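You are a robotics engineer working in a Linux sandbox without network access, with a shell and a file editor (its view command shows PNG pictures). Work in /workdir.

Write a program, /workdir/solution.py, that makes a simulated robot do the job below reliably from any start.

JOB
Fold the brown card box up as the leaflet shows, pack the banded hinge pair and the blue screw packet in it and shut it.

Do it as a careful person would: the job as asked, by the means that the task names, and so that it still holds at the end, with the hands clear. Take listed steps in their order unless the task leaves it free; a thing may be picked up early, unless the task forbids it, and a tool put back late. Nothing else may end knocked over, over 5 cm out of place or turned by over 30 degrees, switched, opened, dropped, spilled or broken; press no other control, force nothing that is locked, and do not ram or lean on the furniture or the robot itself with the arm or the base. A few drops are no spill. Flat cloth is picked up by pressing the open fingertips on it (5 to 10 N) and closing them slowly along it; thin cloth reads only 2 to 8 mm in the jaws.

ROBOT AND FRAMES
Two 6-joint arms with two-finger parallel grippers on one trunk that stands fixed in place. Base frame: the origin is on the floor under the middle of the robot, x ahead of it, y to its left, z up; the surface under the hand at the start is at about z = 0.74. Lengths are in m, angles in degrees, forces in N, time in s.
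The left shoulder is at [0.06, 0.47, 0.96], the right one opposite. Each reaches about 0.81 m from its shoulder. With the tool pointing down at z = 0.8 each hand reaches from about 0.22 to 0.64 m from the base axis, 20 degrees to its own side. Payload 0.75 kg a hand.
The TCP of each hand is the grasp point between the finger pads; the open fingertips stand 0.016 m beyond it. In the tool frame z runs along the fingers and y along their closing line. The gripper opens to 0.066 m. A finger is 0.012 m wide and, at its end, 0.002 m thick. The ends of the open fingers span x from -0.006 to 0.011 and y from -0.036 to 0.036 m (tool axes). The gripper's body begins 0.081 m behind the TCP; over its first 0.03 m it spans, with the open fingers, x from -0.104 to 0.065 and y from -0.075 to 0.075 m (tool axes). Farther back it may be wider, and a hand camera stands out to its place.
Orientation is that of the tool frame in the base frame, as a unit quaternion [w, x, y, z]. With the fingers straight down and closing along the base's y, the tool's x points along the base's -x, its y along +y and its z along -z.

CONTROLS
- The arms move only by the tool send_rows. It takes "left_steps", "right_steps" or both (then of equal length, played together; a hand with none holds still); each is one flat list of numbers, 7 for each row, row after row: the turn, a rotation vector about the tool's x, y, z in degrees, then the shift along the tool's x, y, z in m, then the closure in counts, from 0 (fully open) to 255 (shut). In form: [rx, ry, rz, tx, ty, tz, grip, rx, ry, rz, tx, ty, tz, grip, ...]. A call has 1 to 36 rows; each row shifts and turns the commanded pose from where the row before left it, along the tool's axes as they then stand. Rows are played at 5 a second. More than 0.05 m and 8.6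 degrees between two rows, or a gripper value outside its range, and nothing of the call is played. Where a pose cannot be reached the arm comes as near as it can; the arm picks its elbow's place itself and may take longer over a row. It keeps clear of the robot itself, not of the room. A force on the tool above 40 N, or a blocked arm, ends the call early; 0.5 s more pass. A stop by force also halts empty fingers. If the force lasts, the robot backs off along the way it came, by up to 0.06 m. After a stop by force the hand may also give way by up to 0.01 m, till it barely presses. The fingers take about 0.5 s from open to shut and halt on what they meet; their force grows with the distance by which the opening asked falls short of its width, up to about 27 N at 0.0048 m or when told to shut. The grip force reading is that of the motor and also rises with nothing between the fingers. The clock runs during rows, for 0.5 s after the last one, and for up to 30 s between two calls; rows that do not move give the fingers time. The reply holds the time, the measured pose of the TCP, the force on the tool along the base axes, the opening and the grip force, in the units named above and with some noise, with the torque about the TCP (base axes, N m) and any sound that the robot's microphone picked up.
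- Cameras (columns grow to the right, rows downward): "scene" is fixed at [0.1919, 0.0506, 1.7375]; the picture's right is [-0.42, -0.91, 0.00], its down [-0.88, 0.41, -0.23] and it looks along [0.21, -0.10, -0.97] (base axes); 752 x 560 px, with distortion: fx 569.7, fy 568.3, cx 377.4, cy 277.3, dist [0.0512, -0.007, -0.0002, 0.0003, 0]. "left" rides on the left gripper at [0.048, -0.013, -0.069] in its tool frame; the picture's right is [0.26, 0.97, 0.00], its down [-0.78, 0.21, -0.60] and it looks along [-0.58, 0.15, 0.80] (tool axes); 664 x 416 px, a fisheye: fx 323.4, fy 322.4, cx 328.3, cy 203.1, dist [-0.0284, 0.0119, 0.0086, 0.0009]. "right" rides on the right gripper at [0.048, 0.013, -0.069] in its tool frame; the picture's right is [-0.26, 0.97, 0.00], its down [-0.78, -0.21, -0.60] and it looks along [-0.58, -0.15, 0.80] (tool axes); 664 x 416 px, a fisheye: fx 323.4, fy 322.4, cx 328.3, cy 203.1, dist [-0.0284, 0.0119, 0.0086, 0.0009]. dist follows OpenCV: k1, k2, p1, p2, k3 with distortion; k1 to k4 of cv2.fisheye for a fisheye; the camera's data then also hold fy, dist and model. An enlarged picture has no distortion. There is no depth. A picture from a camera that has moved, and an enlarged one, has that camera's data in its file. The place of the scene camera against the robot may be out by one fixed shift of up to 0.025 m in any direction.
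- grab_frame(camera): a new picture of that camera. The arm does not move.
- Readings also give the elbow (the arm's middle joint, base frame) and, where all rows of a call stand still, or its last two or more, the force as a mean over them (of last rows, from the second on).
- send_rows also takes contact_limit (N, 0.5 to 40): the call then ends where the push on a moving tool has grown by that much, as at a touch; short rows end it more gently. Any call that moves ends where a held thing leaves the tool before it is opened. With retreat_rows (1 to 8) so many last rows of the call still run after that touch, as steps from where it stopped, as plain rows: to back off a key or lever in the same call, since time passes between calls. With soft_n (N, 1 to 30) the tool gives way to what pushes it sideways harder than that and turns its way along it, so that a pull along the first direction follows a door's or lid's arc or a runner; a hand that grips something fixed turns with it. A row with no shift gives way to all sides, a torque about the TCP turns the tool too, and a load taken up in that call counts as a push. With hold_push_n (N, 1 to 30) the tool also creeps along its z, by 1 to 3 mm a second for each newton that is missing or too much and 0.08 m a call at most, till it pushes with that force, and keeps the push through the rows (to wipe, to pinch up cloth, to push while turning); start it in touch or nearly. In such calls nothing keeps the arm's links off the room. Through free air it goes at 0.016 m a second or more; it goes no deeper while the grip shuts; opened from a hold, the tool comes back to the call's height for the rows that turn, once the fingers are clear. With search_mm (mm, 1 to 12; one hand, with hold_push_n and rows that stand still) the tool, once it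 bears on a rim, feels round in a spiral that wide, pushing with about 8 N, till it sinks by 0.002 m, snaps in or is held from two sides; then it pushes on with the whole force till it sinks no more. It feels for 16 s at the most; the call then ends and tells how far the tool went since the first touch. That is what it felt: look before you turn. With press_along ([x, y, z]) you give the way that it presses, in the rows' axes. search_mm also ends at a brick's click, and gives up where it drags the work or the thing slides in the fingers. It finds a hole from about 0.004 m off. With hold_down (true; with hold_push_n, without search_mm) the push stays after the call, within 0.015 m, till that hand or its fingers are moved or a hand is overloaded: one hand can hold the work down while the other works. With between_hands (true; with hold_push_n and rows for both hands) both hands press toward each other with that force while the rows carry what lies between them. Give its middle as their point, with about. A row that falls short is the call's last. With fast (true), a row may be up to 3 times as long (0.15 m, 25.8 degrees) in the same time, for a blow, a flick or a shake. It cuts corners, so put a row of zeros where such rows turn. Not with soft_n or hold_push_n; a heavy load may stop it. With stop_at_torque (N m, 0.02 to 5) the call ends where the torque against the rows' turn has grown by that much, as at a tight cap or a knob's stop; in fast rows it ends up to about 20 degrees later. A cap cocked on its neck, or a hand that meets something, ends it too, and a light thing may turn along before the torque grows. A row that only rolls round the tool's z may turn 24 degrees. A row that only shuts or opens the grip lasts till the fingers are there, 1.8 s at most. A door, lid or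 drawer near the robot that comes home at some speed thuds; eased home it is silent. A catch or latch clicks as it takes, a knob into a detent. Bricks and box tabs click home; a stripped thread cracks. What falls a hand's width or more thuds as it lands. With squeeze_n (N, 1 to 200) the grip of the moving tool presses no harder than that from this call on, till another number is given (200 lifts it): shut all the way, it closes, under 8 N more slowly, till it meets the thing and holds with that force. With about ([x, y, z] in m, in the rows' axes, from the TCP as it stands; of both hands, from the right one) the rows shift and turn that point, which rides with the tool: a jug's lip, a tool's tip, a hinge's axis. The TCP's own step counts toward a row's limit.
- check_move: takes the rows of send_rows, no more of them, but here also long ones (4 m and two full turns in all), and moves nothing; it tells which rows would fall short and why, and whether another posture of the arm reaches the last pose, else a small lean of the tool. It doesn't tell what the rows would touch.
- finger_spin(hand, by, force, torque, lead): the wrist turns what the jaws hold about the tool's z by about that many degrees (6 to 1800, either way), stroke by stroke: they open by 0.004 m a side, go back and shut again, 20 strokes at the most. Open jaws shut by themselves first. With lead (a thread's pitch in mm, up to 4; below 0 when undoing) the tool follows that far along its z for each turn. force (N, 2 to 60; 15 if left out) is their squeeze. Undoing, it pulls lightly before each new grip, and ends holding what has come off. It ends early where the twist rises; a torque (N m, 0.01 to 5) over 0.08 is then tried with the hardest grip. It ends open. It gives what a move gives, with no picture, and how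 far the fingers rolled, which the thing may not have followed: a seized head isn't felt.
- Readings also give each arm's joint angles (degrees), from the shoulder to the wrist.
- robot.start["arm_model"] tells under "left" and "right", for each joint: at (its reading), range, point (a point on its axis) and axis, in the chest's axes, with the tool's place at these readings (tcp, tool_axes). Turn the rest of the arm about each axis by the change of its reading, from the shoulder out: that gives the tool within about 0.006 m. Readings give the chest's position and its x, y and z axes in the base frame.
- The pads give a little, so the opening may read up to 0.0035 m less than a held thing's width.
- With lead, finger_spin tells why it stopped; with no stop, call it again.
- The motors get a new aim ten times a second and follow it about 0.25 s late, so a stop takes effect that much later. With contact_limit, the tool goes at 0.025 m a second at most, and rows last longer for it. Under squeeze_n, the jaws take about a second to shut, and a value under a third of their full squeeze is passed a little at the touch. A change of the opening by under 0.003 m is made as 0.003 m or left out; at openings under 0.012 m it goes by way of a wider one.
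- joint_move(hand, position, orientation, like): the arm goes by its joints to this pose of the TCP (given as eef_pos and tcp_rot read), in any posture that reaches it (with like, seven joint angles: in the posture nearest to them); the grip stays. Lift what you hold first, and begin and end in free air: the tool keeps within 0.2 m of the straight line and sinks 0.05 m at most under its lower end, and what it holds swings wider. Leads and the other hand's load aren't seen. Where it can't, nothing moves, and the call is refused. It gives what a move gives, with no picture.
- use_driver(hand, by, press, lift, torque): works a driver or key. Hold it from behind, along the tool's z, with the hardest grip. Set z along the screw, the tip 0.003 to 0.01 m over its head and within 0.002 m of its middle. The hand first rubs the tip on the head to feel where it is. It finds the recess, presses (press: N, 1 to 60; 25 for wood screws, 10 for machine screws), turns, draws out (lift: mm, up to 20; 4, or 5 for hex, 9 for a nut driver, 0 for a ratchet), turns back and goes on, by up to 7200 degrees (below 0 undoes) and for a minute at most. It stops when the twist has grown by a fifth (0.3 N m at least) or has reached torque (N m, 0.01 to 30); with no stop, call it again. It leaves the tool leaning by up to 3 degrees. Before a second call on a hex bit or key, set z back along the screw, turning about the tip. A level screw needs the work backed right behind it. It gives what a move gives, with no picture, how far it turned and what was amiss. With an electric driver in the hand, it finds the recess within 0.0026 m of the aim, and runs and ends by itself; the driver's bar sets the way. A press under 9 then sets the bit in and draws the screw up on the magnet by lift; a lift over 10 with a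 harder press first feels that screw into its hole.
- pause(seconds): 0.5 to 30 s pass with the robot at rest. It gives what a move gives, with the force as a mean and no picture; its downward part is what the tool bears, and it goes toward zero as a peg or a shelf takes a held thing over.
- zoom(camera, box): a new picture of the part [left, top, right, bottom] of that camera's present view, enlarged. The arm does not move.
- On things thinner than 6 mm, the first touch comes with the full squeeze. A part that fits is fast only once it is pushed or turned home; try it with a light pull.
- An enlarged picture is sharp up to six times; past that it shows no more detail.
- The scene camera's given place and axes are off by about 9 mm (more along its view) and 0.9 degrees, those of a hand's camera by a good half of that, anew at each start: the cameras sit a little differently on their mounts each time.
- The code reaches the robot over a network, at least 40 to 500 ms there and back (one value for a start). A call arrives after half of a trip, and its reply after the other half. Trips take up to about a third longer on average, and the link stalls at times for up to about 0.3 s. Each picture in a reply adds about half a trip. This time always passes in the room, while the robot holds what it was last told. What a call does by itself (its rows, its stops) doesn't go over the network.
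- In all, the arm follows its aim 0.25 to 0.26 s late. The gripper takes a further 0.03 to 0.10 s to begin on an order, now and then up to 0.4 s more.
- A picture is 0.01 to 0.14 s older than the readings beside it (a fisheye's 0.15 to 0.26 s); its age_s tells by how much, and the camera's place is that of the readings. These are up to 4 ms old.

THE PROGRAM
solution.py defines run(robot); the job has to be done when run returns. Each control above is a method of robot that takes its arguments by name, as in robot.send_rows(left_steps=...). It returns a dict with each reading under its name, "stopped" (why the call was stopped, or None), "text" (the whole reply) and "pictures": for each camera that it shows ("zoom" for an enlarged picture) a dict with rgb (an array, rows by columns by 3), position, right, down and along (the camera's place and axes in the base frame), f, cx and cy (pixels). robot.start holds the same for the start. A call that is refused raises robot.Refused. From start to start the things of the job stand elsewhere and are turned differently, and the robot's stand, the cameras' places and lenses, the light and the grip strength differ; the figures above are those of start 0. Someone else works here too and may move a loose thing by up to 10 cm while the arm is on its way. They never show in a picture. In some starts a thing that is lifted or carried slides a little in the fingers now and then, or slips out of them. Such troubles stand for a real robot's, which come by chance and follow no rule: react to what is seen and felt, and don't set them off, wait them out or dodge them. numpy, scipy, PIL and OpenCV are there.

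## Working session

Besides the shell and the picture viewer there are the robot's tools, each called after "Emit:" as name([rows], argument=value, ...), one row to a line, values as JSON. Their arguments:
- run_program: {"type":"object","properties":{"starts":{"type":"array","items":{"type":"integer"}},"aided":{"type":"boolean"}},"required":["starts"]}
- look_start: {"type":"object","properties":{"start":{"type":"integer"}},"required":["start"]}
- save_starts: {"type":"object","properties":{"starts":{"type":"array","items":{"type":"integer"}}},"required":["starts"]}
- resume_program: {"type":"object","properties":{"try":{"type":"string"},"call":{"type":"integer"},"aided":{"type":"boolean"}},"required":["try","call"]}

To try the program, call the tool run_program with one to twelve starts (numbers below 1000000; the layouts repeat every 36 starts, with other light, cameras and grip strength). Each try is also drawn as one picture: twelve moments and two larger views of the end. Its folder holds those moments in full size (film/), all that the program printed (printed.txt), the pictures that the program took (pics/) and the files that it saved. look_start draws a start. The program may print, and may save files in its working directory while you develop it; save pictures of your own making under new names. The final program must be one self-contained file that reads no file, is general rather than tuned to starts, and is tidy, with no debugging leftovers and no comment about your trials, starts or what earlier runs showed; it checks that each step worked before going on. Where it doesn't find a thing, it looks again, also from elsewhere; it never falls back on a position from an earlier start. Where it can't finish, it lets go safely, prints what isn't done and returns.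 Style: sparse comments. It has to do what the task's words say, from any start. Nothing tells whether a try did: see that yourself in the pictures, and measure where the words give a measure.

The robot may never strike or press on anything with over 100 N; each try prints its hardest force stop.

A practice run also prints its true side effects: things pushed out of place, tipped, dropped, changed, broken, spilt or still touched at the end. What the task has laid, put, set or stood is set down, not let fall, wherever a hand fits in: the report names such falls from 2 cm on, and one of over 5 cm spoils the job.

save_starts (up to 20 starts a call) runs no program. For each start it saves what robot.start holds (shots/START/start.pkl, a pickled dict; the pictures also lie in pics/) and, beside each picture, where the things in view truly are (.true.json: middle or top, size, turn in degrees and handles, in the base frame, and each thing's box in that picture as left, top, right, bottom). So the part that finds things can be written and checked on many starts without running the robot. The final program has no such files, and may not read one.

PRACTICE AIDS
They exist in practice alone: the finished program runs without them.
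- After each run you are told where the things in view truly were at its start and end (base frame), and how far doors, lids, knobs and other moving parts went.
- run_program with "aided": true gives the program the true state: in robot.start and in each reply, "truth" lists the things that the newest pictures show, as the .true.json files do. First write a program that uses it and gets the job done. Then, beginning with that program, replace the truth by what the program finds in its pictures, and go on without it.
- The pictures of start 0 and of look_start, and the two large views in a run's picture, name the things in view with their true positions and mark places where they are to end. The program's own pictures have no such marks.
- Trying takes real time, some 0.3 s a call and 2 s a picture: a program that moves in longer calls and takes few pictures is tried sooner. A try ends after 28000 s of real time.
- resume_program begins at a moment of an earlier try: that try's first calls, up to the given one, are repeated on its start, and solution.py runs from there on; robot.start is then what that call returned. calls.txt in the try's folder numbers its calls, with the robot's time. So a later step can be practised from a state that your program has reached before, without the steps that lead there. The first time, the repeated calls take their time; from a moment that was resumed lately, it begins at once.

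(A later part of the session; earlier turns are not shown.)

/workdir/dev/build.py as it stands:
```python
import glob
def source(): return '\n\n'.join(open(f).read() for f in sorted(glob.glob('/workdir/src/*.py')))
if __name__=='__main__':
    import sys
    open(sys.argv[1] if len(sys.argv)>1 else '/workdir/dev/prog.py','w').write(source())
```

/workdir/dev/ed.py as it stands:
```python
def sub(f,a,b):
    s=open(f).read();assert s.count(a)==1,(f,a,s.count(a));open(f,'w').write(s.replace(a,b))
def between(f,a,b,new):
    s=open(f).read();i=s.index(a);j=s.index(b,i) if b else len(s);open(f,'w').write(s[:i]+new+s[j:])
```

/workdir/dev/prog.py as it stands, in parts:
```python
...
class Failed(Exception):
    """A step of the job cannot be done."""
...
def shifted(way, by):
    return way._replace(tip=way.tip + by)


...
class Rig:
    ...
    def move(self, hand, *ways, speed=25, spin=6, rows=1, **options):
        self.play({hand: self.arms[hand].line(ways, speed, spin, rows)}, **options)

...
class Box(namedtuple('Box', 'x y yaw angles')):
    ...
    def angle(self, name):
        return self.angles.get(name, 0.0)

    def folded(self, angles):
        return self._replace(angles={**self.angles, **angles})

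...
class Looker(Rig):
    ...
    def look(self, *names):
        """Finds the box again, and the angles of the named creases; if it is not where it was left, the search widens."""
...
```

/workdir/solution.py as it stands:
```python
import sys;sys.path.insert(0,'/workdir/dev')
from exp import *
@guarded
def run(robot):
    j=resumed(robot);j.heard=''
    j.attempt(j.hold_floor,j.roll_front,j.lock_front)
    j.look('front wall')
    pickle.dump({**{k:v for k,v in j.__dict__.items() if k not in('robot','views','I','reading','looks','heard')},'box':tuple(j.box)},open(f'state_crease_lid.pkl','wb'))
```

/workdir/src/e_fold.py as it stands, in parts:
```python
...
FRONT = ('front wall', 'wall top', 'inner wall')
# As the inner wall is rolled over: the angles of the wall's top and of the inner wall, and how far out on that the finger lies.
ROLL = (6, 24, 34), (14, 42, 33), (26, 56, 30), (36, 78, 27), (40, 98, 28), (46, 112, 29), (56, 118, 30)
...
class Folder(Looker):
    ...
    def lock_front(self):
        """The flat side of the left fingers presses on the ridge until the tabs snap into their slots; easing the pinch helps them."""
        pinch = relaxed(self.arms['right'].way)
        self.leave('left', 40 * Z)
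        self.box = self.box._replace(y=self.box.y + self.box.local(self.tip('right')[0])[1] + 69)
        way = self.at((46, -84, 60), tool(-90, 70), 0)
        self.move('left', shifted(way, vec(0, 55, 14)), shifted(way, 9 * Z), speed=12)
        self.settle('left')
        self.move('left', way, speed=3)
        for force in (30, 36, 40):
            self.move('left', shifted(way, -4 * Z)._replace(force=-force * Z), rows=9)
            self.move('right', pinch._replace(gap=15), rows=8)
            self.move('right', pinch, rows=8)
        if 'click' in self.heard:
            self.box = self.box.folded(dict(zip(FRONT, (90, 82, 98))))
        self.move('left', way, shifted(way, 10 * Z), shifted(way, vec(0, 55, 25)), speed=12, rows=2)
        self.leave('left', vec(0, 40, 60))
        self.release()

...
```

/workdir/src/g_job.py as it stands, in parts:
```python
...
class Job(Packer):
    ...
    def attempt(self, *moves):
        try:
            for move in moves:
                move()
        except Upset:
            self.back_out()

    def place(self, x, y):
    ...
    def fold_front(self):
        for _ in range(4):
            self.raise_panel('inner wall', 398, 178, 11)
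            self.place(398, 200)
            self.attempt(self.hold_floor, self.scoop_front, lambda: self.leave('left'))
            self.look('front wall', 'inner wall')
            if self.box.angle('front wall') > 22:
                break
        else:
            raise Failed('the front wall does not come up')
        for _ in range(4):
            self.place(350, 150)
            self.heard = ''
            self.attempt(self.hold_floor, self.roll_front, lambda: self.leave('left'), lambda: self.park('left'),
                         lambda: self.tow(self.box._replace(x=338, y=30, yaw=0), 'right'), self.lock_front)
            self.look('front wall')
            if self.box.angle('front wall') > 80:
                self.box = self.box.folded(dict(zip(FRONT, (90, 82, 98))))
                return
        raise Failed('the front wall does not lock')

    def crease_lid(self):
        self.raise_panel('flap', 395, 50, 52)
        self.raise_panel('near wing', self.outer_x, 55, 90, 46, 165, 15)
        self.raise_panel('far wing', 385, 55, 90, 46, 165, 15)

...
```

```bash
cd /workdir; python - <<'E'
import sys;sys.path.insert(0,'dev')
from ed import *
f='src/e_fold.py'
sub(f,'''        for force in (30, 36, 40):
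            self.move('left', shifted(way, -4 * Z)._replace(force=-force * Z), rows=9)
            self.move('right', pinch._replace(gap=15), rows=8)
            self.move('right', pinch, rows=8)
        if 'click' in self.heard:
            self.box = self.box.folded(dict(zip(FRONT, (90, 82, 98))))
''','''        for force in (32, 36, 38, 40):
            self.move('left', shifted(way, -4 * Z)._replace(force=-force * Z), rows=9)
            self.move('right', *[pinch._replace(gap=gap) for gap in (15, 15, 0, 0)], rows=4)
            if 'click' in self.heard:
                self.box = self.box.folded(LOCKED)
                break
''')
sub(f,"# As the inner wall is rolled","LOCKED = dict(zip(FRONT, (90, 80, 100)))\n# As the inner wall is rolled")
f='src/g_job.py'
between(f,"        for _ in range(4):\n            self.place(350, 150)","    def crease_lid",'''        self.heard = ''
        for _ in range(4):
            self.place(350, 148)
            self.attempt(self.hold_floor, self.roll_front, self.lock_front)
            self.look('front wall')
            if self.box.angle('front wall') > 80:
                self.box = self.box.folded(LOCKED)
                return
        raise Failed('the front wall does not lock')

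''')
E
python dev/build.py; echo "crease_lid@050_start0 370" > dev/resume.txt
printf "import sys;sys.path.insert(0,'/workdir/dev')\nfrom drive import *\ndef run(robot): drive(robot)\n" > solution.py
```

```text
(no output)
```

Emit:
resume_program(try="050_start0", call=370, aided=true)

```text
start 0: the program ran to its end; ended at 1812 s after 331 calls; force stops 2, the hardest at 42 N; side effects: none; picture: runs/051_start0/film.png
truly, at the start (base frame, m): brown card box middle [0.42, 0.078, 0.741], turned 34.0 degrees; banded hinge pair middle [0.337, -0.206, 0.749], turned 88.0 degrees; brown card box inside top [0.419, 0.079, 0.743], turned 34.0 degrees; blue screw packet middle [0.57, -0.271, 0.751], turned -58.0 degrees; brown card box back wall middle [0.365, 0.158, 0.741], turned to -0.0 degrees (shut 90.0, open 0.0); brown card box left back ear middle [0.273, 0.095, 0.741], turned to 0.0 degrees (shut 90.0, open 0.0); brown card box left side middle [0.327, 0.015, 0.741], turned to 0.0 degrees (shut 90.0, open 0.0); steel rod middle [0.437, -0.368, 0.809], turned -90.0 degrees; brown card box lid middle [0.314, 0.234, 0.741], turned to -0.0 degrees (shut 90.0, open 0.0); brown card box left lid wing middle [0.229, 0.179, 0.741], turned to 0.0 degrees (shut 90.0, open 0.0); brown card box front wall middle [0.474, -0.002, 0.741], turned to -0.0 degrees (shut 90.0, open 0.0); brown card box right back ear middle [0.458, 0.22, 0.741], turned to 0.0 degrees (shut 90.0, open 0.0); brown card box left front ear middle [0.382, -0.065, 0.741], turned to -0.0 degrees (shut 90.0, open 0.0); brown card box right side middle [0.512, 0.141, 0.741], turned to -0.0 degrees (shut 90.0, open 0.0); brass finial middle [0.374, -0.368, 0.769], turned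 -90.0 degrees; brown card box wall top middle [0.49, -0.025, 0.741], turned to -0.0 degrees (shut 90.0, open 0.0)
truly, at the end (base frame, m): brown card box middle [0.364, 0.095, 0.741], turned -1.0 degrees; banded hinge pair middle [0.368, 0.064, 0.752], turned 0.0 degrees; brown card box inside top [0.364, 0.097, 0.743], turned -1.0 degrees; blue screw packet middle [0.363, 0.132, 0.754], turned 179.0 degrees; brown card box wall top middle [0.363, 0.027, 0.792], turned to 78.9 degrees (shut 90.0, open 0.0); brown card box front wall middle [0.363, 0.024, 0.767], turned to 89.5 degrees (shut 90.0, open 0.0); brown card box inner wall middle [0.363, 0.031, 0.768], turned to 100.1 degrees (shut 90.0, open 0.0); brown card box left front ear middle [0.305, 0.028, 0.767], turned to 89.6 degrees (shut 90.0, open 0.0); steel rod middle [0.437, -0.368, 0.809], turned -90.0 degrees; brown card box lid middle [0.366, 0.184, 0.846], turned to 50.3 degrees (shut 90.0, open 0.0); brass finial middle [0.374, -0.368, 0.769], turned -90.0 degrees; brown card box lid flap middle [0.365, 0.151, 0.919], turned to 54.7 degrees (shut 90.0, open 0.0); brown card box left lid wing middle [0.286, 0.167, 0.845], turned to 96.6 degrees (shut 90.0, open 0.0); brown card box left side middle [0.277, 0.097, 0.767], turned to 88.8 degrees (shut 90.0, open 0.0); brown card box right lid wing middle [0.445, 0.163, 0.845], turned to 99.4 degrees (shut 90.0, open 0.0); brown card box right side middle [0.451, 0.094, 0.767], turned to 88.7 degrees (shut 90.0, open 0.0)
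truly, parts that move: brown card box back wall turns from 90 (shut) to 0 (open) degrees: -0 at the start, -0.2 to 91 on the way, 73.6 at the end; brown card box left back ear turns from 90 (shut) to 0 (open) degrees: 0 at the start, 0 to 100.2 on the way, 88.9 at the end; brown card box left side turns from 90 (shut) to 0 (open) degrees: 0 at the start, 0 to 88.9 on the way, 88.8 at the end; brown card box lid turns from 90 (shut) to 0 (open) degrees: -0 at the start, -0.8 to 85.9 on the way, 50.3 at the end; brown card box left lid wing turns from 90 (shut) to 0 (open) degrees: 0 at the start, 0 to 161.4 on the way, 96.6 at the end; brown card box front wall turns from 90 (shut) to 0 (open) degrees: -0 at the start, -0 to 91.1 on the way, 89.5 at the end; brown card box right back ear turns from 90 (shut) to 0 (open) degrees: 0 at the start, 0 to 99.7 on the way, 88.3 at the end; brown card box left front ear turns from 90 (shut) to 0 (open) degrees: -0 at the start, -0 to 94.8 on the way, 89.6 at the end
FAILED shut the lid does not stay shut
```

```bash
cd /workdir; cat runs/051*/printed.txt; grep -E "^##|LOOK|ATTEMPT|FAIL|FIND|SPOT|!" runs/051*/log.txt | cut -c1-170
```

```text
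FAILED shut the lid does not stay shut
## crease_lid 370 t1001
LOOK 380 t1022 [ 1.1 -0.9 -0.8]  agree 0.71
LOOK 395 t1056 [ 0.4 -1.  -0.2] flap20-2  agree 0.74
LOOK 408 t1093 [ 0.  -0.8 -0.1] flap46-2  agree 0.76
LOOK 421 t1126 [ 1.4 -0.4 -0.4] flap66+1  agree 0.73
LOOK 431 t1145 [ 0.6 -0.8  0.2]  agree 0.73
LOOK 445 t1178 [ 0.6 -0.4 -0.4] nw19+2  agree 0.75
451 stroke/mo |l e[-2,0,-1] F[-10,3,18] w41/1 nw64 @420,49,1.0 !row 17 (left hand): SLIP
LOOK 459 t1211 [ 1.  -0.7 -0.3] nw43+2  agree 0.75
LOOK 472 t1238 [ 0.6 -0.7  0.3] nw63+2  agree 0.76
LOOK 483 t1278 [ 1.6 -0.4 -0.3] nw97+33 BAD agree 0.68
LOOK 493 t1297 [ 0.7 -0.5 -0.8]  agree 0.95
LOOK 508 t1325 [ 0.8 -0.7 -1. ] fw19-17 BAD agree 0.90
LOOK 521 t1358 [ 1.  -0.5 -0.5] fw42+5  agree 0.92
LOOK 534 t1386 [ 0.9 -0.5 -1.1] fw62+4  agree 0.96
LOOK 545 t1428 [ 1.  -1.  -0.7] fw100+2  agree 0.95
## raise_lid 545 t1428
LOOK 555 t1447 [ 0.7 -0.9 -0.1]  agree 0.97
LOOK 571 t1493 [ 1.3 -0.3 -0.8] bw33-1  agree 0.92
## pack 571 t1493
LOOK 575 t1496 [ 1.3 -0.1 -0.8]  agree 0.94
FIND 577 hinge [ 329.  -210.5   86. ] [-8.  -4.5] -2 z749 tilt0
ATTEMPT a finger has landed on something
LOOK 587 t1517 [ 1.2 -0.1 -0.9]  agree 0.91
FIND 591 hinge [ 275.  -213.5   84. ] [-8.  -5.5] 1 z749 tilt0
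LOOK 606 t1556 [ 0.4  0.3 -0.1]  agree 0.85
FIND 608 hinge [353.   20.5   4. ] [-4.   0.5] 1 z752 tilt0
LOOK 612 t1571 [ 0.3  0.4 -0.2]  agree 0.87
FIND 614 screw [ 558.5 -273.5  124. ] [-11.5  -2.5] 2 z751 tilt0
LOOK 629 t1613 [ 0.5  0.2 -0. ]  agree 0.82
FIND 631 screw [341.   71.5   4. ] [-6.  -0.5] 0 z754 tilt0
## shut 631 t1620
646 tuck/mo |l e[0,0,0] F[-2,2,6] w62/0 lid62 @354,88,-2.0 !row 4 (left hand): the force on the tool passed its limit at 41 N (the readings are from after the stop); the 
ATTEMPT stopped in row 4 (left hand): the force on the tool passed its limit at 41 N (the readings are from after the stop); the commanded pose is now the measured one
LOOK 656 t1689 [ 0.8 -0.8 -0.4] bw69-19 lid34+0 BAD agree 0.88
669 tuck/mo |l e[0,0,0] F[0,0,2] w64/0 nbe93 fbe94 flap110 @359,89,-1.6 !row 2 (left hand): the force on the tool passed its limit at 42 N (the readings are from after th
ATTEMPT stopped in row 2 (left hand): the force on the tool passed its limit at 42 N (the readings are from after the stop); the commanded pose is now the measured one
LOOK 679 t1741 [ 0.7 -0.1 -0.4] bw64-14 lid35-1 BAD agree 0.91
LOOK 701 t1811 [ 0.4 -0.1 -0.9] bw74-20 lid50-3 flap55+35 BAD agree 0.81
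FAILED shut the lid does not stay shut
```

```bash
cd /workdir; sed -n '/## raise_lid/,$p' runs/051*/log.txt | grep -v "look/st" | cut -c1-200
```

```text
## raise_lid 545 t1428
546 hold/sw |l e[0,-2,0] F[-2,3,1] w64/0 |r e[-1,0,2] F[3,2,0] w66/0 @384,55,4.9
547 hold/mo |l e[-2,-1,-1] F[0,-2,2] w64/0 @384,55,4.9
548 hold/mo |l e[-1,1,-1] F[1,-2,11] w65/0 @384,55,4.9
549 tow/to |l e[4,5,-1] F[2,2,8] w65/1 @359,54,3.6
550 tow/to |l e[3,7,-1] F[6,1,11] w65/1 @353,50,3.6
551 slide/mo |l e[0,-3,3] F[-1,0,-2] w64/0 @351,49,3.4
LOOK 555 t1447 [ 0.7 -0.9 -0.1]  agree 0.97
556 hold/sw |r e[3,1,2] F[-1,-6,1] w0/0 |l e[2,1,-2] F[3,0,1] w64/0 @351,49,3.4
557 hold/mo |r e[-1,1,2] F[0,2,1] w0/0 @351,49,3.4
558 hold/mo |r e[0,0,1] F[4,13,19] w0/0 @351,47,3.4
559 lift_lid/sw |l e[-3,0,0] F[2,0,2] w36/0 @351,47,3.6
560 lift_lid/mo |l e[2,-2,2] F[-2,1,2] w36/0 @351,47,3.6
561 lift_lid/mo |l e[2,-1,0] F[1,-1,2] w3/8 flap63 @351,46,3.6
562 lift_lid/mo |l e[1,2,-1] F[-7,8,-3] w2/12 bw72 lid11 nw122 flap44 @351,46,3.7
564 lift_lid/mo |l e[1,-1,-1] F[5,-6,-3] w2/11 bw42 lid2 flap57 @351,45,3.4
565 lift_lid/mo |l e[1,1,1] F[4,-3,0] w24/0 bw34 @351,45,3.4
566 lift_lid/mo |l e[2,0,1] F[0,1,-2] w24/0 @351,45,3.4
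567 <lambda>/mo |r e[2,1,-1] F[-1,0,-2] w0/0 nw97 @350,45,3.7
LOOK 571 t1493 [ 1.3 -0.3 -0.8] bw33-1  agree 0.92
## pack 571 t1493
LOOK 575 t1496 [ 1.3 -0.1 -0.8]  agree 0.94
576 find/st |r e[-2,-1,1] F[2,2,0] w66/0 @350,45,4.0
FIND 577 hinge [ 329.  -210.5   86. ] [-8.  -4.5] -2 z749 tilt0
578 carry/sw |r e[-1,0,0] F[-3,-2,1] w66/0 |l e[0,-1,0] F[4,0,2] w66/0 @350,45,4.0
579 carry/mo |r e[2,2,-3] F[2,2,1] w66/0 @350,45,4.0
580 carry/mo |r e[1,1,14] F[-6,-6,37] w66/0 @350,45,4.0
ATTEMPT a finger has landed on something
581 back_out/mo |r e[1,1,14] F[-4,-4,36] w66/0 @350,45,3.8
582 back_out/mo |r e[-1,-2,3] F[0,-1,-3] w66/0 @350,45,4.0
583 back_out/mo |r e[-2,-2,2] F[0,-1,-3] w66/0 @350,45,4.0
LOOK 587 t1517 [ 1.2 -0.1 -0.9]  agree 0.91
588 find/st |r e[-2,-4,-2] F[2,2,0] w66/0 @350,45,4.0
590 find/st |r e[0,2,1] F[3,2,1] w66/0 @350,45,4.0
FIND 591 hinge [ 275.  -213.5   84. ] [-8.  -5.5] 1 z749 tilt0
592 carry/sw |r e[2,-1,0] F[-2,-3,1] w66/0 |l e[-1,-1,1] F[3,0,1] w66/0 @350,45,3.8
593 carry/mo |r e[0,0,0] F[1,0,2] w66/0 @350,45,3.8
594 carry/mo |r e[-1,1,-2] F[0,2,2] w66/0 @350,45,3.8
595 carry/mo |r e[-1,0,-3] F[-1,0,5] w43/28 @350,45,3.8
596 carry/mo |r e[-1,-1,-5] F[0,-1,-6] w43/27 @350,45,3.8
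597 carry/mo |r e[-1,1,1] F[-3,-8,-3] w43/27 @350,45,3.6
598 carry/mo |r e[0,-1,-2] F[-5,-9,-3] w43/27 @350,45,3.6
599 carry/mo |r e[2,2,4] F[1,2,-2] w43/27 @350,45,3.6
600 carry/mo |r e[0,-2,-2] F[1,2,7] w43/27 bw32 @351,42,3.6
601 carry/mo |r e[1,0,-2] F[3,5,7] w54/0 @351,38,3.3
602 carry/mo |r e[1,2,5] F[0,-1,-2] w54/0 @351,38,3.3
LOOK 606 t1556 [ 0.4  0.3 -0.1]  agree 0.85
607 find/st |r e[0,-1,-2] F[-3,-6,-2] w66/0 @351,38,3.2
FIND 608 hinge [353.   20.5   4. ] [-4.   0.5] 1 z752 tilt0
LOOK 612 t1571 [ 0.3  0.4 -0.2]  agree 0.87
613 find/st |r e[-2,0,1] F[-5,-1,0] w66/0 @351,38,3.0
FIND 614 screw [ 558.5 -273.5  124. ] [-11.5  -2.5] 2 z751 tilt0
615 carry/sw |r e[2,0,1] F[-6,-2,1] w66/0 |l e[-2,1,-1] F[3,0,0] w66/0 @351,38,3.0
616 carry/mo |r e[0,0,0] F[1,1,2] w66/0 @351,38,3.0
617 carry/mo |r e[-2,-1,-4] F[-2,0,1] w66/0 @351,38,3.0
618 carry/mo |r e[-1,0,-4] F[0,0,5] w40/27 @351,38,3.0
619 carry/mo |r e[0,0,-3] F[-1,0,-3] w40/27 @351,38,3.0
620 carry/mo |r e[-3,-1,1] F[-4,-7,0] w40/27 @351,38,3.3
621 carry/mo |r e[0,1,0] F[-5,-8,0] w40/27 @351,38,3.3
622 carry/mo |r e[2,-1,1] F[1,2,1] w40/27 @351,38,3.3
623 carry/mo |r e[0,-1,0] F[-2,-2,5] w40/26 @351,38,3.3
624 carry/mo |r e[-1,-1,0] F[0,0,4] w51/0 @351,38,3.3
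625 carry/mo |r e[3,0,5] F[3,5,-1] w51/0 @351,38,3.3
LOOK 629 t1613 [ 0.5  0.2 -0. ]  agree 0.82
630 find/st |r e[1,0,1] F[-2,-7,-2] w66/0 @351,38,3.2
FIND 631 screw [341.   71.5   4. ] [-6.  -0.5] 0 z754 tilt0
## shut 631 t1620
632 lid_over/sw |r e[-2,-1,0] F[3,2,-2] w50/0 |l e[-1,0,1] F[1,0,-1] w66/0 @351,38,3.3
633 lid_over/mo |r e[-1,0,1] F[-2,-3,2] w50/0 @351,38,3.3
634 lid_over/mo |r e[1,-1,-1] F[-2,-6,1] w50/0 bw30 lid-1 @350,92,-0.9
635 lid_over/sw |l e[0,-1,-1] F[-3,-2,2] w7/0 @350,93,-1.0
636 lid_over/mo |l e[0,0,0] F[-2,-1,3] w7/0 bw32 @350,94,-0.9
637 lid_over/mo |l e[1,2,-2] F[-2,4,1] w14/0 bw90 lid10 wt79 @350,94,-0.8
638 lid_over/mo |l e[2,-3,9] F[-9,14,23] w59/0 nbe100 lid49 fbe100 @351,93,-1.2
639 lid_over/mo |r e[0,3,-1] F[2,3,-2] w50/0 @351,92,-1.2
640 lid_over/mo |l e[4,-5,13] F[-6,9,20] w60/0 lid51 @352,91,-1.2
641 tuck/mo |r e[2,1,0] F[-2,-4,2] w50/0 flap71 @353,90,-1.4
642 tuck/mo |r e[0,4,4] F[-1,-5,0] w50/0 flap104 @353,89,-1.6
643 tuck/tu |r e[-1,8,9] F[3,-1,0] w50/0 |l e[5,-7,19] F[-6,8,24] w62/0 lid56 flap110 @354,89,-1.6
644 tuck/mo |l e[6,-7,21] F[-6,6,26] w61/0 @354,89,-1.6
645 tuck/mo |r e[-1,-1,2] F[3,4,-3] w50/0 flap66 @354,88,-1.6
646 tuck/mo |l e[0,0,0] F[-2,2,6] w62/0 lid62 @354,88,-2.0 !row 4 (left hand): the force on the tool passed its limit at 41 N (the readings are from after the stop); the commanded pose is no !UPSET ro
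ATTEMPT stopped in row 4 (left hand): the force on the tool passed its limit at 41 N (the readings are from after the stop); the commanded pose is now the measured one
647 back_out/mo |l e[0,0,0] F[0,1,2] w66/0 nbe94 fbe94 @354,88,-2.0
648 back_out/mo |l e[0,0,-2] F[3,-2,-3] w66/0 bw81 nbe90 lid45 @354,88,-2.0
649 back_out/mo |l e[1,0,-1] F[0,0,-2] w66/0 bw71 lid42 @354,88,-2.0
650 back_out/mo |r e[-1,-1,-2] F[0,0,1] w62/0 @354,88,-2.0
651 back_out/mo |r e[-1,0,-2] F[2,3,-2] w62/0 @354,88,-2.0
652 back_out/mo |r e[1,-1,0] F[-1,0,-2] w62/0 bw69 @354,88,-2.0
LOOK 656 t1689 [ 0.8 -0.8 -0.4] bw69-19 lid34+0 BAD agree 0.88
657 lid_over/sw |r e[-3,0,-2] F[-2,-3,1] w50/0 |l e[2,-1,0] F[3,0,0] w66/0 @354,88,-2.0
658 lid_over/mo |r e[-1,0,1] F[-2,-3,2] w50/0 bw50 @354,88,-2.0
659 lid_over/mo |r e[3,-2,-2] F[-2,-4,2] w50/0 @355,92,-1.1
660 lid_over/sw |l e[1,0,-1] F[0,0,2] w8/0 @355,93,-1.3
661 lid_over/mo |l e[0,1,1] F[-2,1,3] w6/0 bw60 @355,93,-1.2
662 lid_over/mo |l e[0,0,1] F[-2,3,2] w50/0 bw83 lid50 @355,93,-1.2
663 lid_over/mo |l e[0,-4,10] F[-7,8,19] w58/0 bw91 @355,93,-0.8
664 lid_over/mo |r e[0,-1,-3] F[2,4,-2] w50/0 @355,93,-1.2
665 lid_over/mo |l e[1,-6,14] F[-10,12,29] w60/0 nbe100 lid62 fbe99 @356,93,-1.2
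666 tuck/mo |r e[1,0,-1] F[-2,-4,1] w50/0 lid60 @357,91,-1.2
667 tuck/mo |r e[0,3,4] F[-2,-5,2] w50/0 nbe97 lid56 flap114 @357,91,-1.2
668 tuck/tu |r e[0,8,10] F[0,-1,1] w50/0 |l e[4,-8,20] F[-8,9,27] w62/0 @358,90,-1.6
669 tuck/mo |l e[0,0,0] F[0,0,2] w64/0 nbe93 fbe94 flap110 @359,89,-1.6 !row 2 (left hand): the force on the tool passed its limit at 42 N (the readings are from after the stop); the commanded pose is
ATTEMPT stopped in row 2 (left hand): the force on the tool passed its limit at 42 N (the readings are from after the stop); the commanded pose is now the measured one
670 back_out/mo |l e[0,0,0] F[0,0,3] w64/0 nbe90 fbe92 @359,89,-1.6
671 back_out/mo |l e[-1,1,-2] F[3,-2,-2] w64/0 bw77 lid45 flap66 @359,89,-1.6
672 back_out/mo |l e[0,2,-1] F[0,0,-2] w64/0 bw66 lid41 @359,89,-1.6
673 back_out/mo |r e[0,-1,-1] F[-1,0,0] w62/0 @359,89,-1.6
674 back_out/mo |r e[0,0,-2] F[3,3,-2] w62/0 @359,89,-1.6
675 back_out/mo |r e[1,-2,1] F[0,-1,-1] w62/0 @359,89,-1.6
LOOK 679 t1741 [ 0.7 -0.1 -0.4] bw64-14 lid35-1 BAD agree 0.91
680 lid_over/sw |r e[-2,0,2] F[-3,-4,1] w50/0 |l e[0,-2,-1] F[4,1,1] w64/0 @359,89,-1.7
681 lid_over/mo |r e[0,0,-2] F[-2,-4,2] w50/0 bw50 @359,89,-1.6
682 lid_over/mo |r e[2,0,-2] F[-2,-6,2] w50/0 @359,95,-1.3
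683 lid_over/sw |l e[-2,0,-2] F[-1,0,2] w8/0 @359,96,-1.0
684 lid_over/mo |l e[4,1,2] F[-3,2,2] w8/0 bw56 lid38 @359,96,-0.8
685 lid_over/mo |l e[4,0,4] F[-2,2,1] w51/0 bw83 lid51 @359,97,-0.8
686 lid_over/mo |l e[5,-5,11] F[-6,5,15] w59/0 bw91 lid60 @359,97,-0.8
687 lid_over/mo |r e[1,2,-1] F[4,4,-2] w50/0 @360,96,-1.2
688 lid_over/mo |l e[6,-7,14] F[-6,5,19] w61/0 lid77 @360,96,-0.8
689 tuck/mo |r e[1,2,0] F[-3,-3,1] w50/0 @361,96,-1.2
690 tuck/mo |r e[0,2,3] F[-6,-9,2] w50/0 lid79 @361,96,-1.2
691 tuck/tu |r e[1,6,8] F[-1,-7,4] w50/0 |l e[8,-6,19] F[-9,11,24] w62/0 lid86 flap42 @363,95,-1.2
692 tuck/mo |l e[9,-6,20] F[-7,7,29] w62/0 @363,95,-0.8
693 tuck/mo |r e[-1,-1,1] F[2,3,-3] w50/0 @363,95,-0.8
694 tuck/mo |l e[9,-8,26] F[-4,2,32] w61/0 @363,95,-1.2
696 tuck/mo |l e[6,0,2] F[3,-2,-2] w64/0 bw74 lid57 fbe88 flap55 @364,96,-1.2
697 tuck/mo |r e[0,0,0] F[3,4,-2] w50/0 @364,96,-1.2
LOOK 701 t1811 [ 0.4 -0.1 -0.9] bw74-20 lid50-3 flap55+35 BAD agree 0.81
FAILED shut the lid does not stay shut
```

View /workdir/runs/051_start0/film.png

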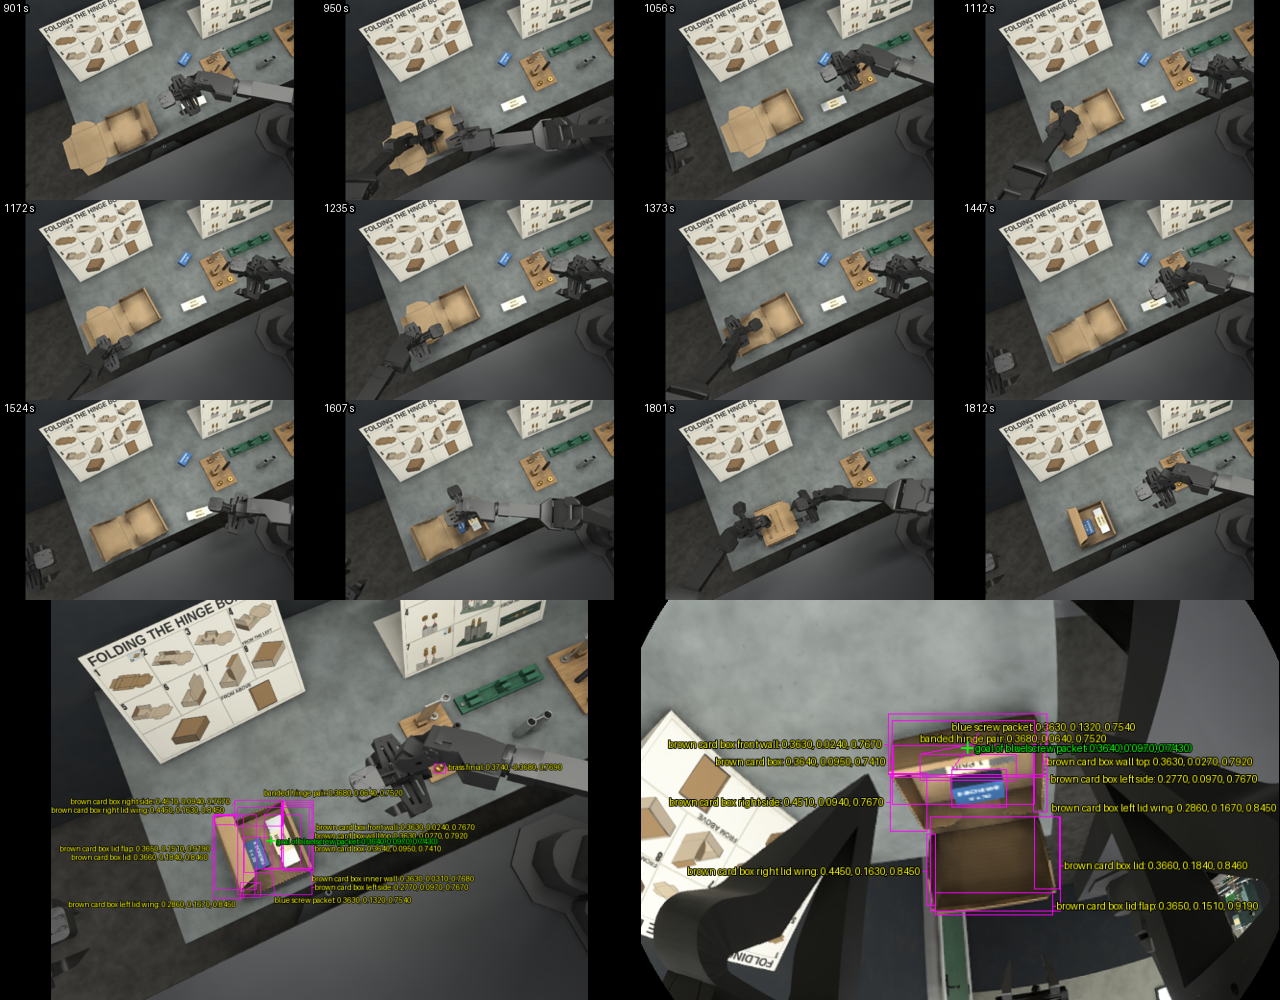

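```bash
cd /workdir; ls; wc -l src/*.py dev/*.py; cat src/a_kin.py
```

```text
dev
pics
runs
shots
solution.py
src
start0
   315 src/a_kin.py
    85 src/b_box.py
   154 src/c_eye.py
   177 src/d_look.py
   304 src/e_fold.py
   217 src/f_items.py
   154 src/g_job.py
    24 dev/aid.py
    29 dev/aid2.py
   144 dev/base.py
    33 dev/boxm.py
     5 dev/build.py
    56 dev/chk.py
    71 dev/drive.py
     4 dev/ed.py
    16 dev/exp.py
    12 dev/hand.py
    27 dev/lay.py
    77 dev/m1.py
   163 dev/m2.py
    24 dev/off.py
   266 dev/p0_kin.py
    11 dev/plot.py
  1418 dev/prog.py
    23 dev/s_full.py
    19 dev/sec.py
    10 dev/show.py
    17 dev/t1.py
    32 dev/t10.py
    20 dev/t11.py
    14 dev/t12.py
     9 dev/t13.py
    13 dev/t14.py
    20 dev/t15.py
    14 dev/t16.py
    23 dev/t2.py
    23 dev/t3.py
    28 dev/t4.py
    25 dev/t5.py
    11 dev/t6.py
    11 dev/t7.py
    14 dev/t8.py
     9 dev/t9.py
    48 dev/tape.py
     5 dev/txt.py
  4174 total
"""Folds the card box, packs the hinge pair and the screw packet, and shuts it. Lengths are in mm, angles in degrees."""
import re
from collections import namedtuple
from itertools import product

import cv2
import numpy as np
from scipy import ndimage, optimize
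from scipy.spatial.transform import Rotation

X, Y, Z = np.eye(3)
TABLE = 740.0
HANDS = ('left', 'right')


class Failed(Exception):
    """A step of the job cannot be done."""


class Upset(Failed):
    """A move was stopped or did not find what it expected; it may be tried again."""


def sin(a):
    return np.sin(np.radians(a))


def cos(a):
    return np.cos(np.radians(a))


def atan(y, x):
    return np.degrees(np.arctan2(y, x))


def wrap(a, period=360):
    return (a + period / 2) % period - period / 2


def vec(*v):
    return np.array(v, float)


def norm(v):
    return float(np.linalg.norm(v))


def turn(v):
    return cv2.Rodrigues(np.radians(np.asarray(v, float)))[0]


def turn_vector(R):
    return np.degrees(Rotation.from_matrix(R).as_rotvec())


def rx(a):
    return turn(X * a)


def ry(a):
    return turn(Y * a)


def rz(a):
    return turn(Z * a)


# ---------------------------------------------------------------- arms

UPPER_ARM, ELBOW_SKEW, FOREARM, HAND_LENGTH = 305.9, 11.23, 300.0, 199.7
FLANGE = ry(90)
TIP = vec(2.5, 0, 16)
OPEN = 66.0
STIFFNESS = 1000 * vec(4.5, 7, 3.8, 1.3, 2.5, 0.25)
LOWEST, HIGHEST = vec(-170, -100, 5, -170, -100, -170), vec(170, 68, 174, 170, 122, 170)

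# The hand as balls in the tool frame: x, y, z, radius.
HAND_BALLS = vec((2, 0, 0, 16), (2, 0, -30, 28), (2, 0, -62, 38), (2, 52, -89, 30), (2, -52, -89, 30), (0, 0, -105, 38),
                 (0, 0, -150, 36), (-78, 0, -112, 33), (-45, 0, -120, 25), (54, 0, -76, 27))

Way = namedtuple('Way', 'tip R gap force', defaults=(None, np.zeros(3)))


def shifted(way, by):
    return way._replace(tip=way.tip + by)


def relaxed(way):
    return way._replace(force=np.zeros(3))


def tool(azimuth, tilt, roll=0):
    """Fingers leaning from straight down toward the azimuth; at roll 0 the closing line is level."""
    return rz(azimuth) @ ry(180 - tilt) @ rz(roll)


class Arm:
    """Kinematics of one arm, and the command that brings its soft joints to a wanted pose."""

    def __init__(self, name, reading):
        self.name = name
        self.side = -1 if name == 'left' else 1
        self.shoulder = vec(60, -470 * self.side, 960)
        self.offset, self.mount_error = np.zeros(6), np.zeros(6)
        self.way = Way(None, None, OPEN)
        self.restart(reading)
        (p, R), (eye, axes) = self.forward(self.q), picture_pose(reading['pictures'][name])
        self.mount = R.T @ (eye - p), R.T @ axes

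    def chain(self, q):
        s = self.side
        A = rz(s * q[0])
        elbow = self.shoulder + A @ ry(q[1] + ELBOW_SKEW)[:, 2] * UPPER_ARM
        B = A @ ry(q[1] + q[2] - 90)
        wrist = elbow + B[:, 0] * FOREARM
        C = B @ rx(s * q[3])
        D = C @ ry(q[4])
        R = D @ rx(s * q[5]) @ FLANGE
        axes = np.array([s * Z, A[:, 1], A[:, 1], s * B[:, 0], C[:, 1], s * D[:, 0]])
        return wrist + R[:, 2] * HAND_LENGTH, R, axes, np.array([self.shoulder] * 2 + [elbow] + [wrist] * 3)

    def forward(self, q):
        return self.chain(q)[:2]

    def inverse(self, p, R, like):
        s = self.side
        w = p - R[:, 2] * HAND_LENGTH - self.shoulder
        d = norm(w)
        if d >= UPPER_ARM + FOREARM:
            return None
        azimuth = atan(w[1], w[0])
        a = np.degrees(np.arccos((UPPER_ARM ** 2 + d * d - FOREARM ** 2) / (2 * UPPER_ARM * d)))
        b = np.degrees(np.arccos((UPPER_ARM ** 2 + FOREARM ** 2 - d * d) / (2 * UPPER_ARM * FOREARM)))
        q2, q3 = atan(np.hypot(w[0], w[1]), w[2]) - a - ELBOW_SKEW, 180 - b + ELBOW_SKEW
        M = (rz(azimuth) @ ry(q2 + q3 - 90)).T @ R @ FLANGE.T
        q4, q5, q6 = atan(M[1, 0], -M[2, 0]), np.degrees(np.arccos(np.clip(M[0, 0], -1, 1))), atan(M[0, 1], M[0, 2])
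        both = [vec(s * azimuth, q2, q3, s * q4, q5, s * q6),
                vec(s * azimuth, q2, q3, s * wrap(q4 + 180), -q5, s * wrap(q6 + 180))]
        return both[0] if like is None else min(both, key=lambda q: np.abs(q - like).sum())

    def joints(self, reading):
        w, x, y, z = reading[self.name + '_tcp_rot']
        rough = np.delete(np.array(reading[self.name + '_joint angles'], float), 2)
        q = self.inverse(1000 * np.array(reading[self.name + '_eef_pos']), Rotation.from_quat([x, y, z, w]).as_matrix(), rough)
        return rough if q is None else q

    def tip_at(self, q):
        p, R = self.forward(q + self.offset)
        return p + R @ TIP, R

    def seat(self, error=None):
        """The camera in the tool frame."""
        error = self.mount_error if error is None else error
        return self.mount[0] + error[:3], self.mount[1] @ turn(error[3:6])

    def camera(self, q, errors=None):
        p, R = self.forward(q + (self.offset if errors is None else errors[:6]))
        eye, axes = self.seat(None if errors is None else errors[6:12])
        return p + R @ eye, R @ axes

    def gaze(self, target, R, distance):
        """The way from which the hand's camera sees the target between its open fingertips."""
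        eye = self.seat()[0] - TIP
        return Way(target - R @ eye * (1 - distance / norm(eye)), R, OPEN)

    def balls(self, q):
        p, R, _, points = self.chain(q + self.offset)
        links = np.vstack([np.linspace(points[3], points[2], 7), np.linspace(points[2], points[0], 6)[1:]])
        return np.vstack([np.c_[p + HAND_BALLS[:, :3] @ R.T, HAND_BALLS[:, 3]], np.c_[links, np.full(len(links), 48)]])

    def within(self, q, margin=4):
        return q is not None and bool(np.all((q > LOWEST + margin) & (q < HIGHEST - margin)))

    def joints_for(self, tip, R, like=None):
        q = self.inverse(tip - R @ TIP, R, like)
        return None if q is None else q - self.offset

    def reaches(self, tip, R):
        q = self.joints_for(tip, R)
        return self.within(q) and norm(self.chain(q)[3][3] - self.shoulder) < 590

    def leaning(self, tips, least=0, most=48):
        """The most upright tool that reaches these points and the air above them, or None."""
        out = np.mean(tips, 0) - self.shoulder
        tools = (tool(atan(out[1], out[0]), tilt) for tilt in range(least, most + 1, 3))
        return next((R for R in tools if all(self.reaches(tip + up * Z, R) for tip in tips for up in (0, 90))), None)

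    def sag(self, q):
        """The joints' give under gravity, and the half width of their friction band."""
        p, _, _, points = self.chain(q)
        out = rz(self.side * q[0])[:, 0] / 1000
        a, b, c = np.diff(np.array([points[0], points[2], points[3], p]) @ out)
        load = a + 0.893 * b + 0.281 * c
        return -vec(0, 3.07 * load, 1.116 * (b + 0.253 * c), 0, 1.07 * c, 0), vec(0.13, 0.33 + 1.81 * load, 0.43, 0.135, 0.176, 0.14)

    def restart(self, reading):
        self.q = self.joints(reading)
        self.drag, self.travel = vec(0, 0.225, 0.338, 0, 0.353, 0), np.zeros(6)
        give, band = self.sag(self.q)
        self.command = self.forward(self.q + give + band * self.drag)
        self.way = Way(*self.tip_at(self.q), self.way.gap)

    def settle(self, reading):
        """In free air: correct the kept command by what the reading shows."""
        q = self.joints(reading)
        aim = self.inverse(*self.command, q)
        if aim is not None:
            give, band = self.sag(q)
            self.drag = np.where(np.abs(self.travel) > 1, self.drag, np.clip((aim - q - give) / band, -1, 1))
            self.command = self.forward(q + give + band * self.drag)
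        self.q = q
        self.way = Way(*self.tip_at(q), self.way.gap)

    def solve(self, way, like=None):
        q = self.joints_for(way.tip, way.R, like)
        if q is None:
            raise Upset(f'the {self.name} hand cannot reach its work')
        return q

    def row(self, way):
        q = self.solve(way, self.q)
        p, R, axes, points = self.chain(q)
        push = np.cross(axes, p + R @ TIP - points) @ way.force / STIFFNESS
        step = q - self.q
        self.drag = np.clip(self.drag + (step + np.clip(0.2 * push, -0.15, 0.15)) / 0.08, -1, 1)
        self.travel = step + np.where(step * self.travel < 0, 0, self.travel)
        self.q, self.way = q, way
        give, band = self.sag(q)
        (p0, R0), (p1, R1) = self.command, self.forward(q + give + band * self.drag + push)
        r, t = turn_vector(R0.T @ R1), R0.T @ (p1 - p0)
        over = max(norm(r) / 8.4, norm(t) / 49, 1)
        self.command = p0 + R0 @ t / over, R0 @ turn(r / over)
        return [*(r / over), *(t / over / 1000), np.clip(255 * (1 - way.gap / OPEN), 0, 255)]

    def line(self, ways, speed=25, spin=6, rows=1):
        """Ways cut into rows; a gap of 0 shuts the fingers at once."""
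        path, a, q = [], self.way, self.q
        for b in ways:
            b = b._replace(gap=a.gap) if b.gap is None else b
            r = turn_vector(a.R.T @ b.R)
            ramp = a.gap > 0 and b.gap > 0
            before, q = q, self.solve(b, q)
            n = max(rows, int(np.ceil(max(norm(b.tip - a.tip) / speed, norm(r) / spin, np.abs(q - before).max() / 9))))
            for t in np.arange(1, n + 1) / n:
                path.append(Way(a.tip + (b.tip - a.tip) * t, a.R @ turn(r * t),
                                a.gap + (b.gap - a.gap) * t if ramp else b.gap, a.force + (b.force - a.force) * t))
            a = b
        return path

    def swing(self, way):
        """A move by the joints."""
        q = self.solve(way)
        n = 2 + int(max(norm(way.tip - self.way.tip) / 30, np.abs(q - self.q).max() / 5, norm(turn_vector(way.R @ self.way.R.T)) / 5))
        gap = self.way.gap if way.gap is None else way.gap
        return [Way(*self.tip_at(self.q + (q - self.q) * t), gap) for t in np.arange(1, n + 1) / n]


class Rig:
    """Both arms, played together."""

    def __init__(self, robot):
        self.robot, self.reading = robot, robot.start
        self.arms = {h: Arm(h, robot.start) for h in HANDS}
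        self.heard = ''

    def play(self, paths, carrying=False, **options):
        """Plays the rows. Card that springs out of a pinch is no reason to stop."""
        n = max(len(p) for p in paths.values()) + 1
        for h, p in paths.items():
            for way in p:
                self.arms[h].solve(way)
            p = p + p[-1:] * (n - len(p))
            paths[h] = [b._replace(gap=a.gap) for a, b in zip([self.arms[h].way] + p, p)]
        i = 0
        while i < n:
            steps = {h + '_steps': [float(x) for way in p[i:i + 36] for x in self.arms[h].row(way)] for h, p in paths.items()}
            self.note(self.robot.send_rows(**steps, **options))
            why = self.reading['stopped']
            if not why and 'out of reach' not in self.reading['text']:
                i += 36
                continue
            pressing = {h: [arm.way] * n for h, arm in self.arms.items() if arm.way.force.any()}
            for arm in self.arms.values():
                arm.restart(self.reading)
            if carrying or 'left the tool' not in (why or ''):
                raise Upset(why or 'a hand fell short')
            paths = {**pressing, **paths}
            i = min(i + int(re.search(r'row (\d+)', why)[1]), n - 1)

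    def note(self, reading):
        self.reading = reading
        self.heard += reading['text'] + '\n'

    def move(self, hand, *ways, speed=25, spin=6, rows=1, **options):
        self.play({hand: self.arms[hand].line(ways, speed, spin, rows)}, **options)

    def swing(self, **goals):
        self.play({h: self.arms[h].swing(way) for h, way in goals.items()})
        for h in goals:
            self.settle(h)

    def settle(self, hand):
        self.arms[hand].settle(self.reading)

    def wait(self, seconds):
        self.note(self.robot.pause(seconds=seconds))

    def gap(self, hand):
        return 1000 * self.reading[hand + '_grip_width']

    def tip(self, hand):
        return self.arms[hand].tip_at(self.arms[hand].joints(self.reading))

    def miss(self, hand):
        return self.tip(hand)[0] - self.arms[hand].way.tip
```

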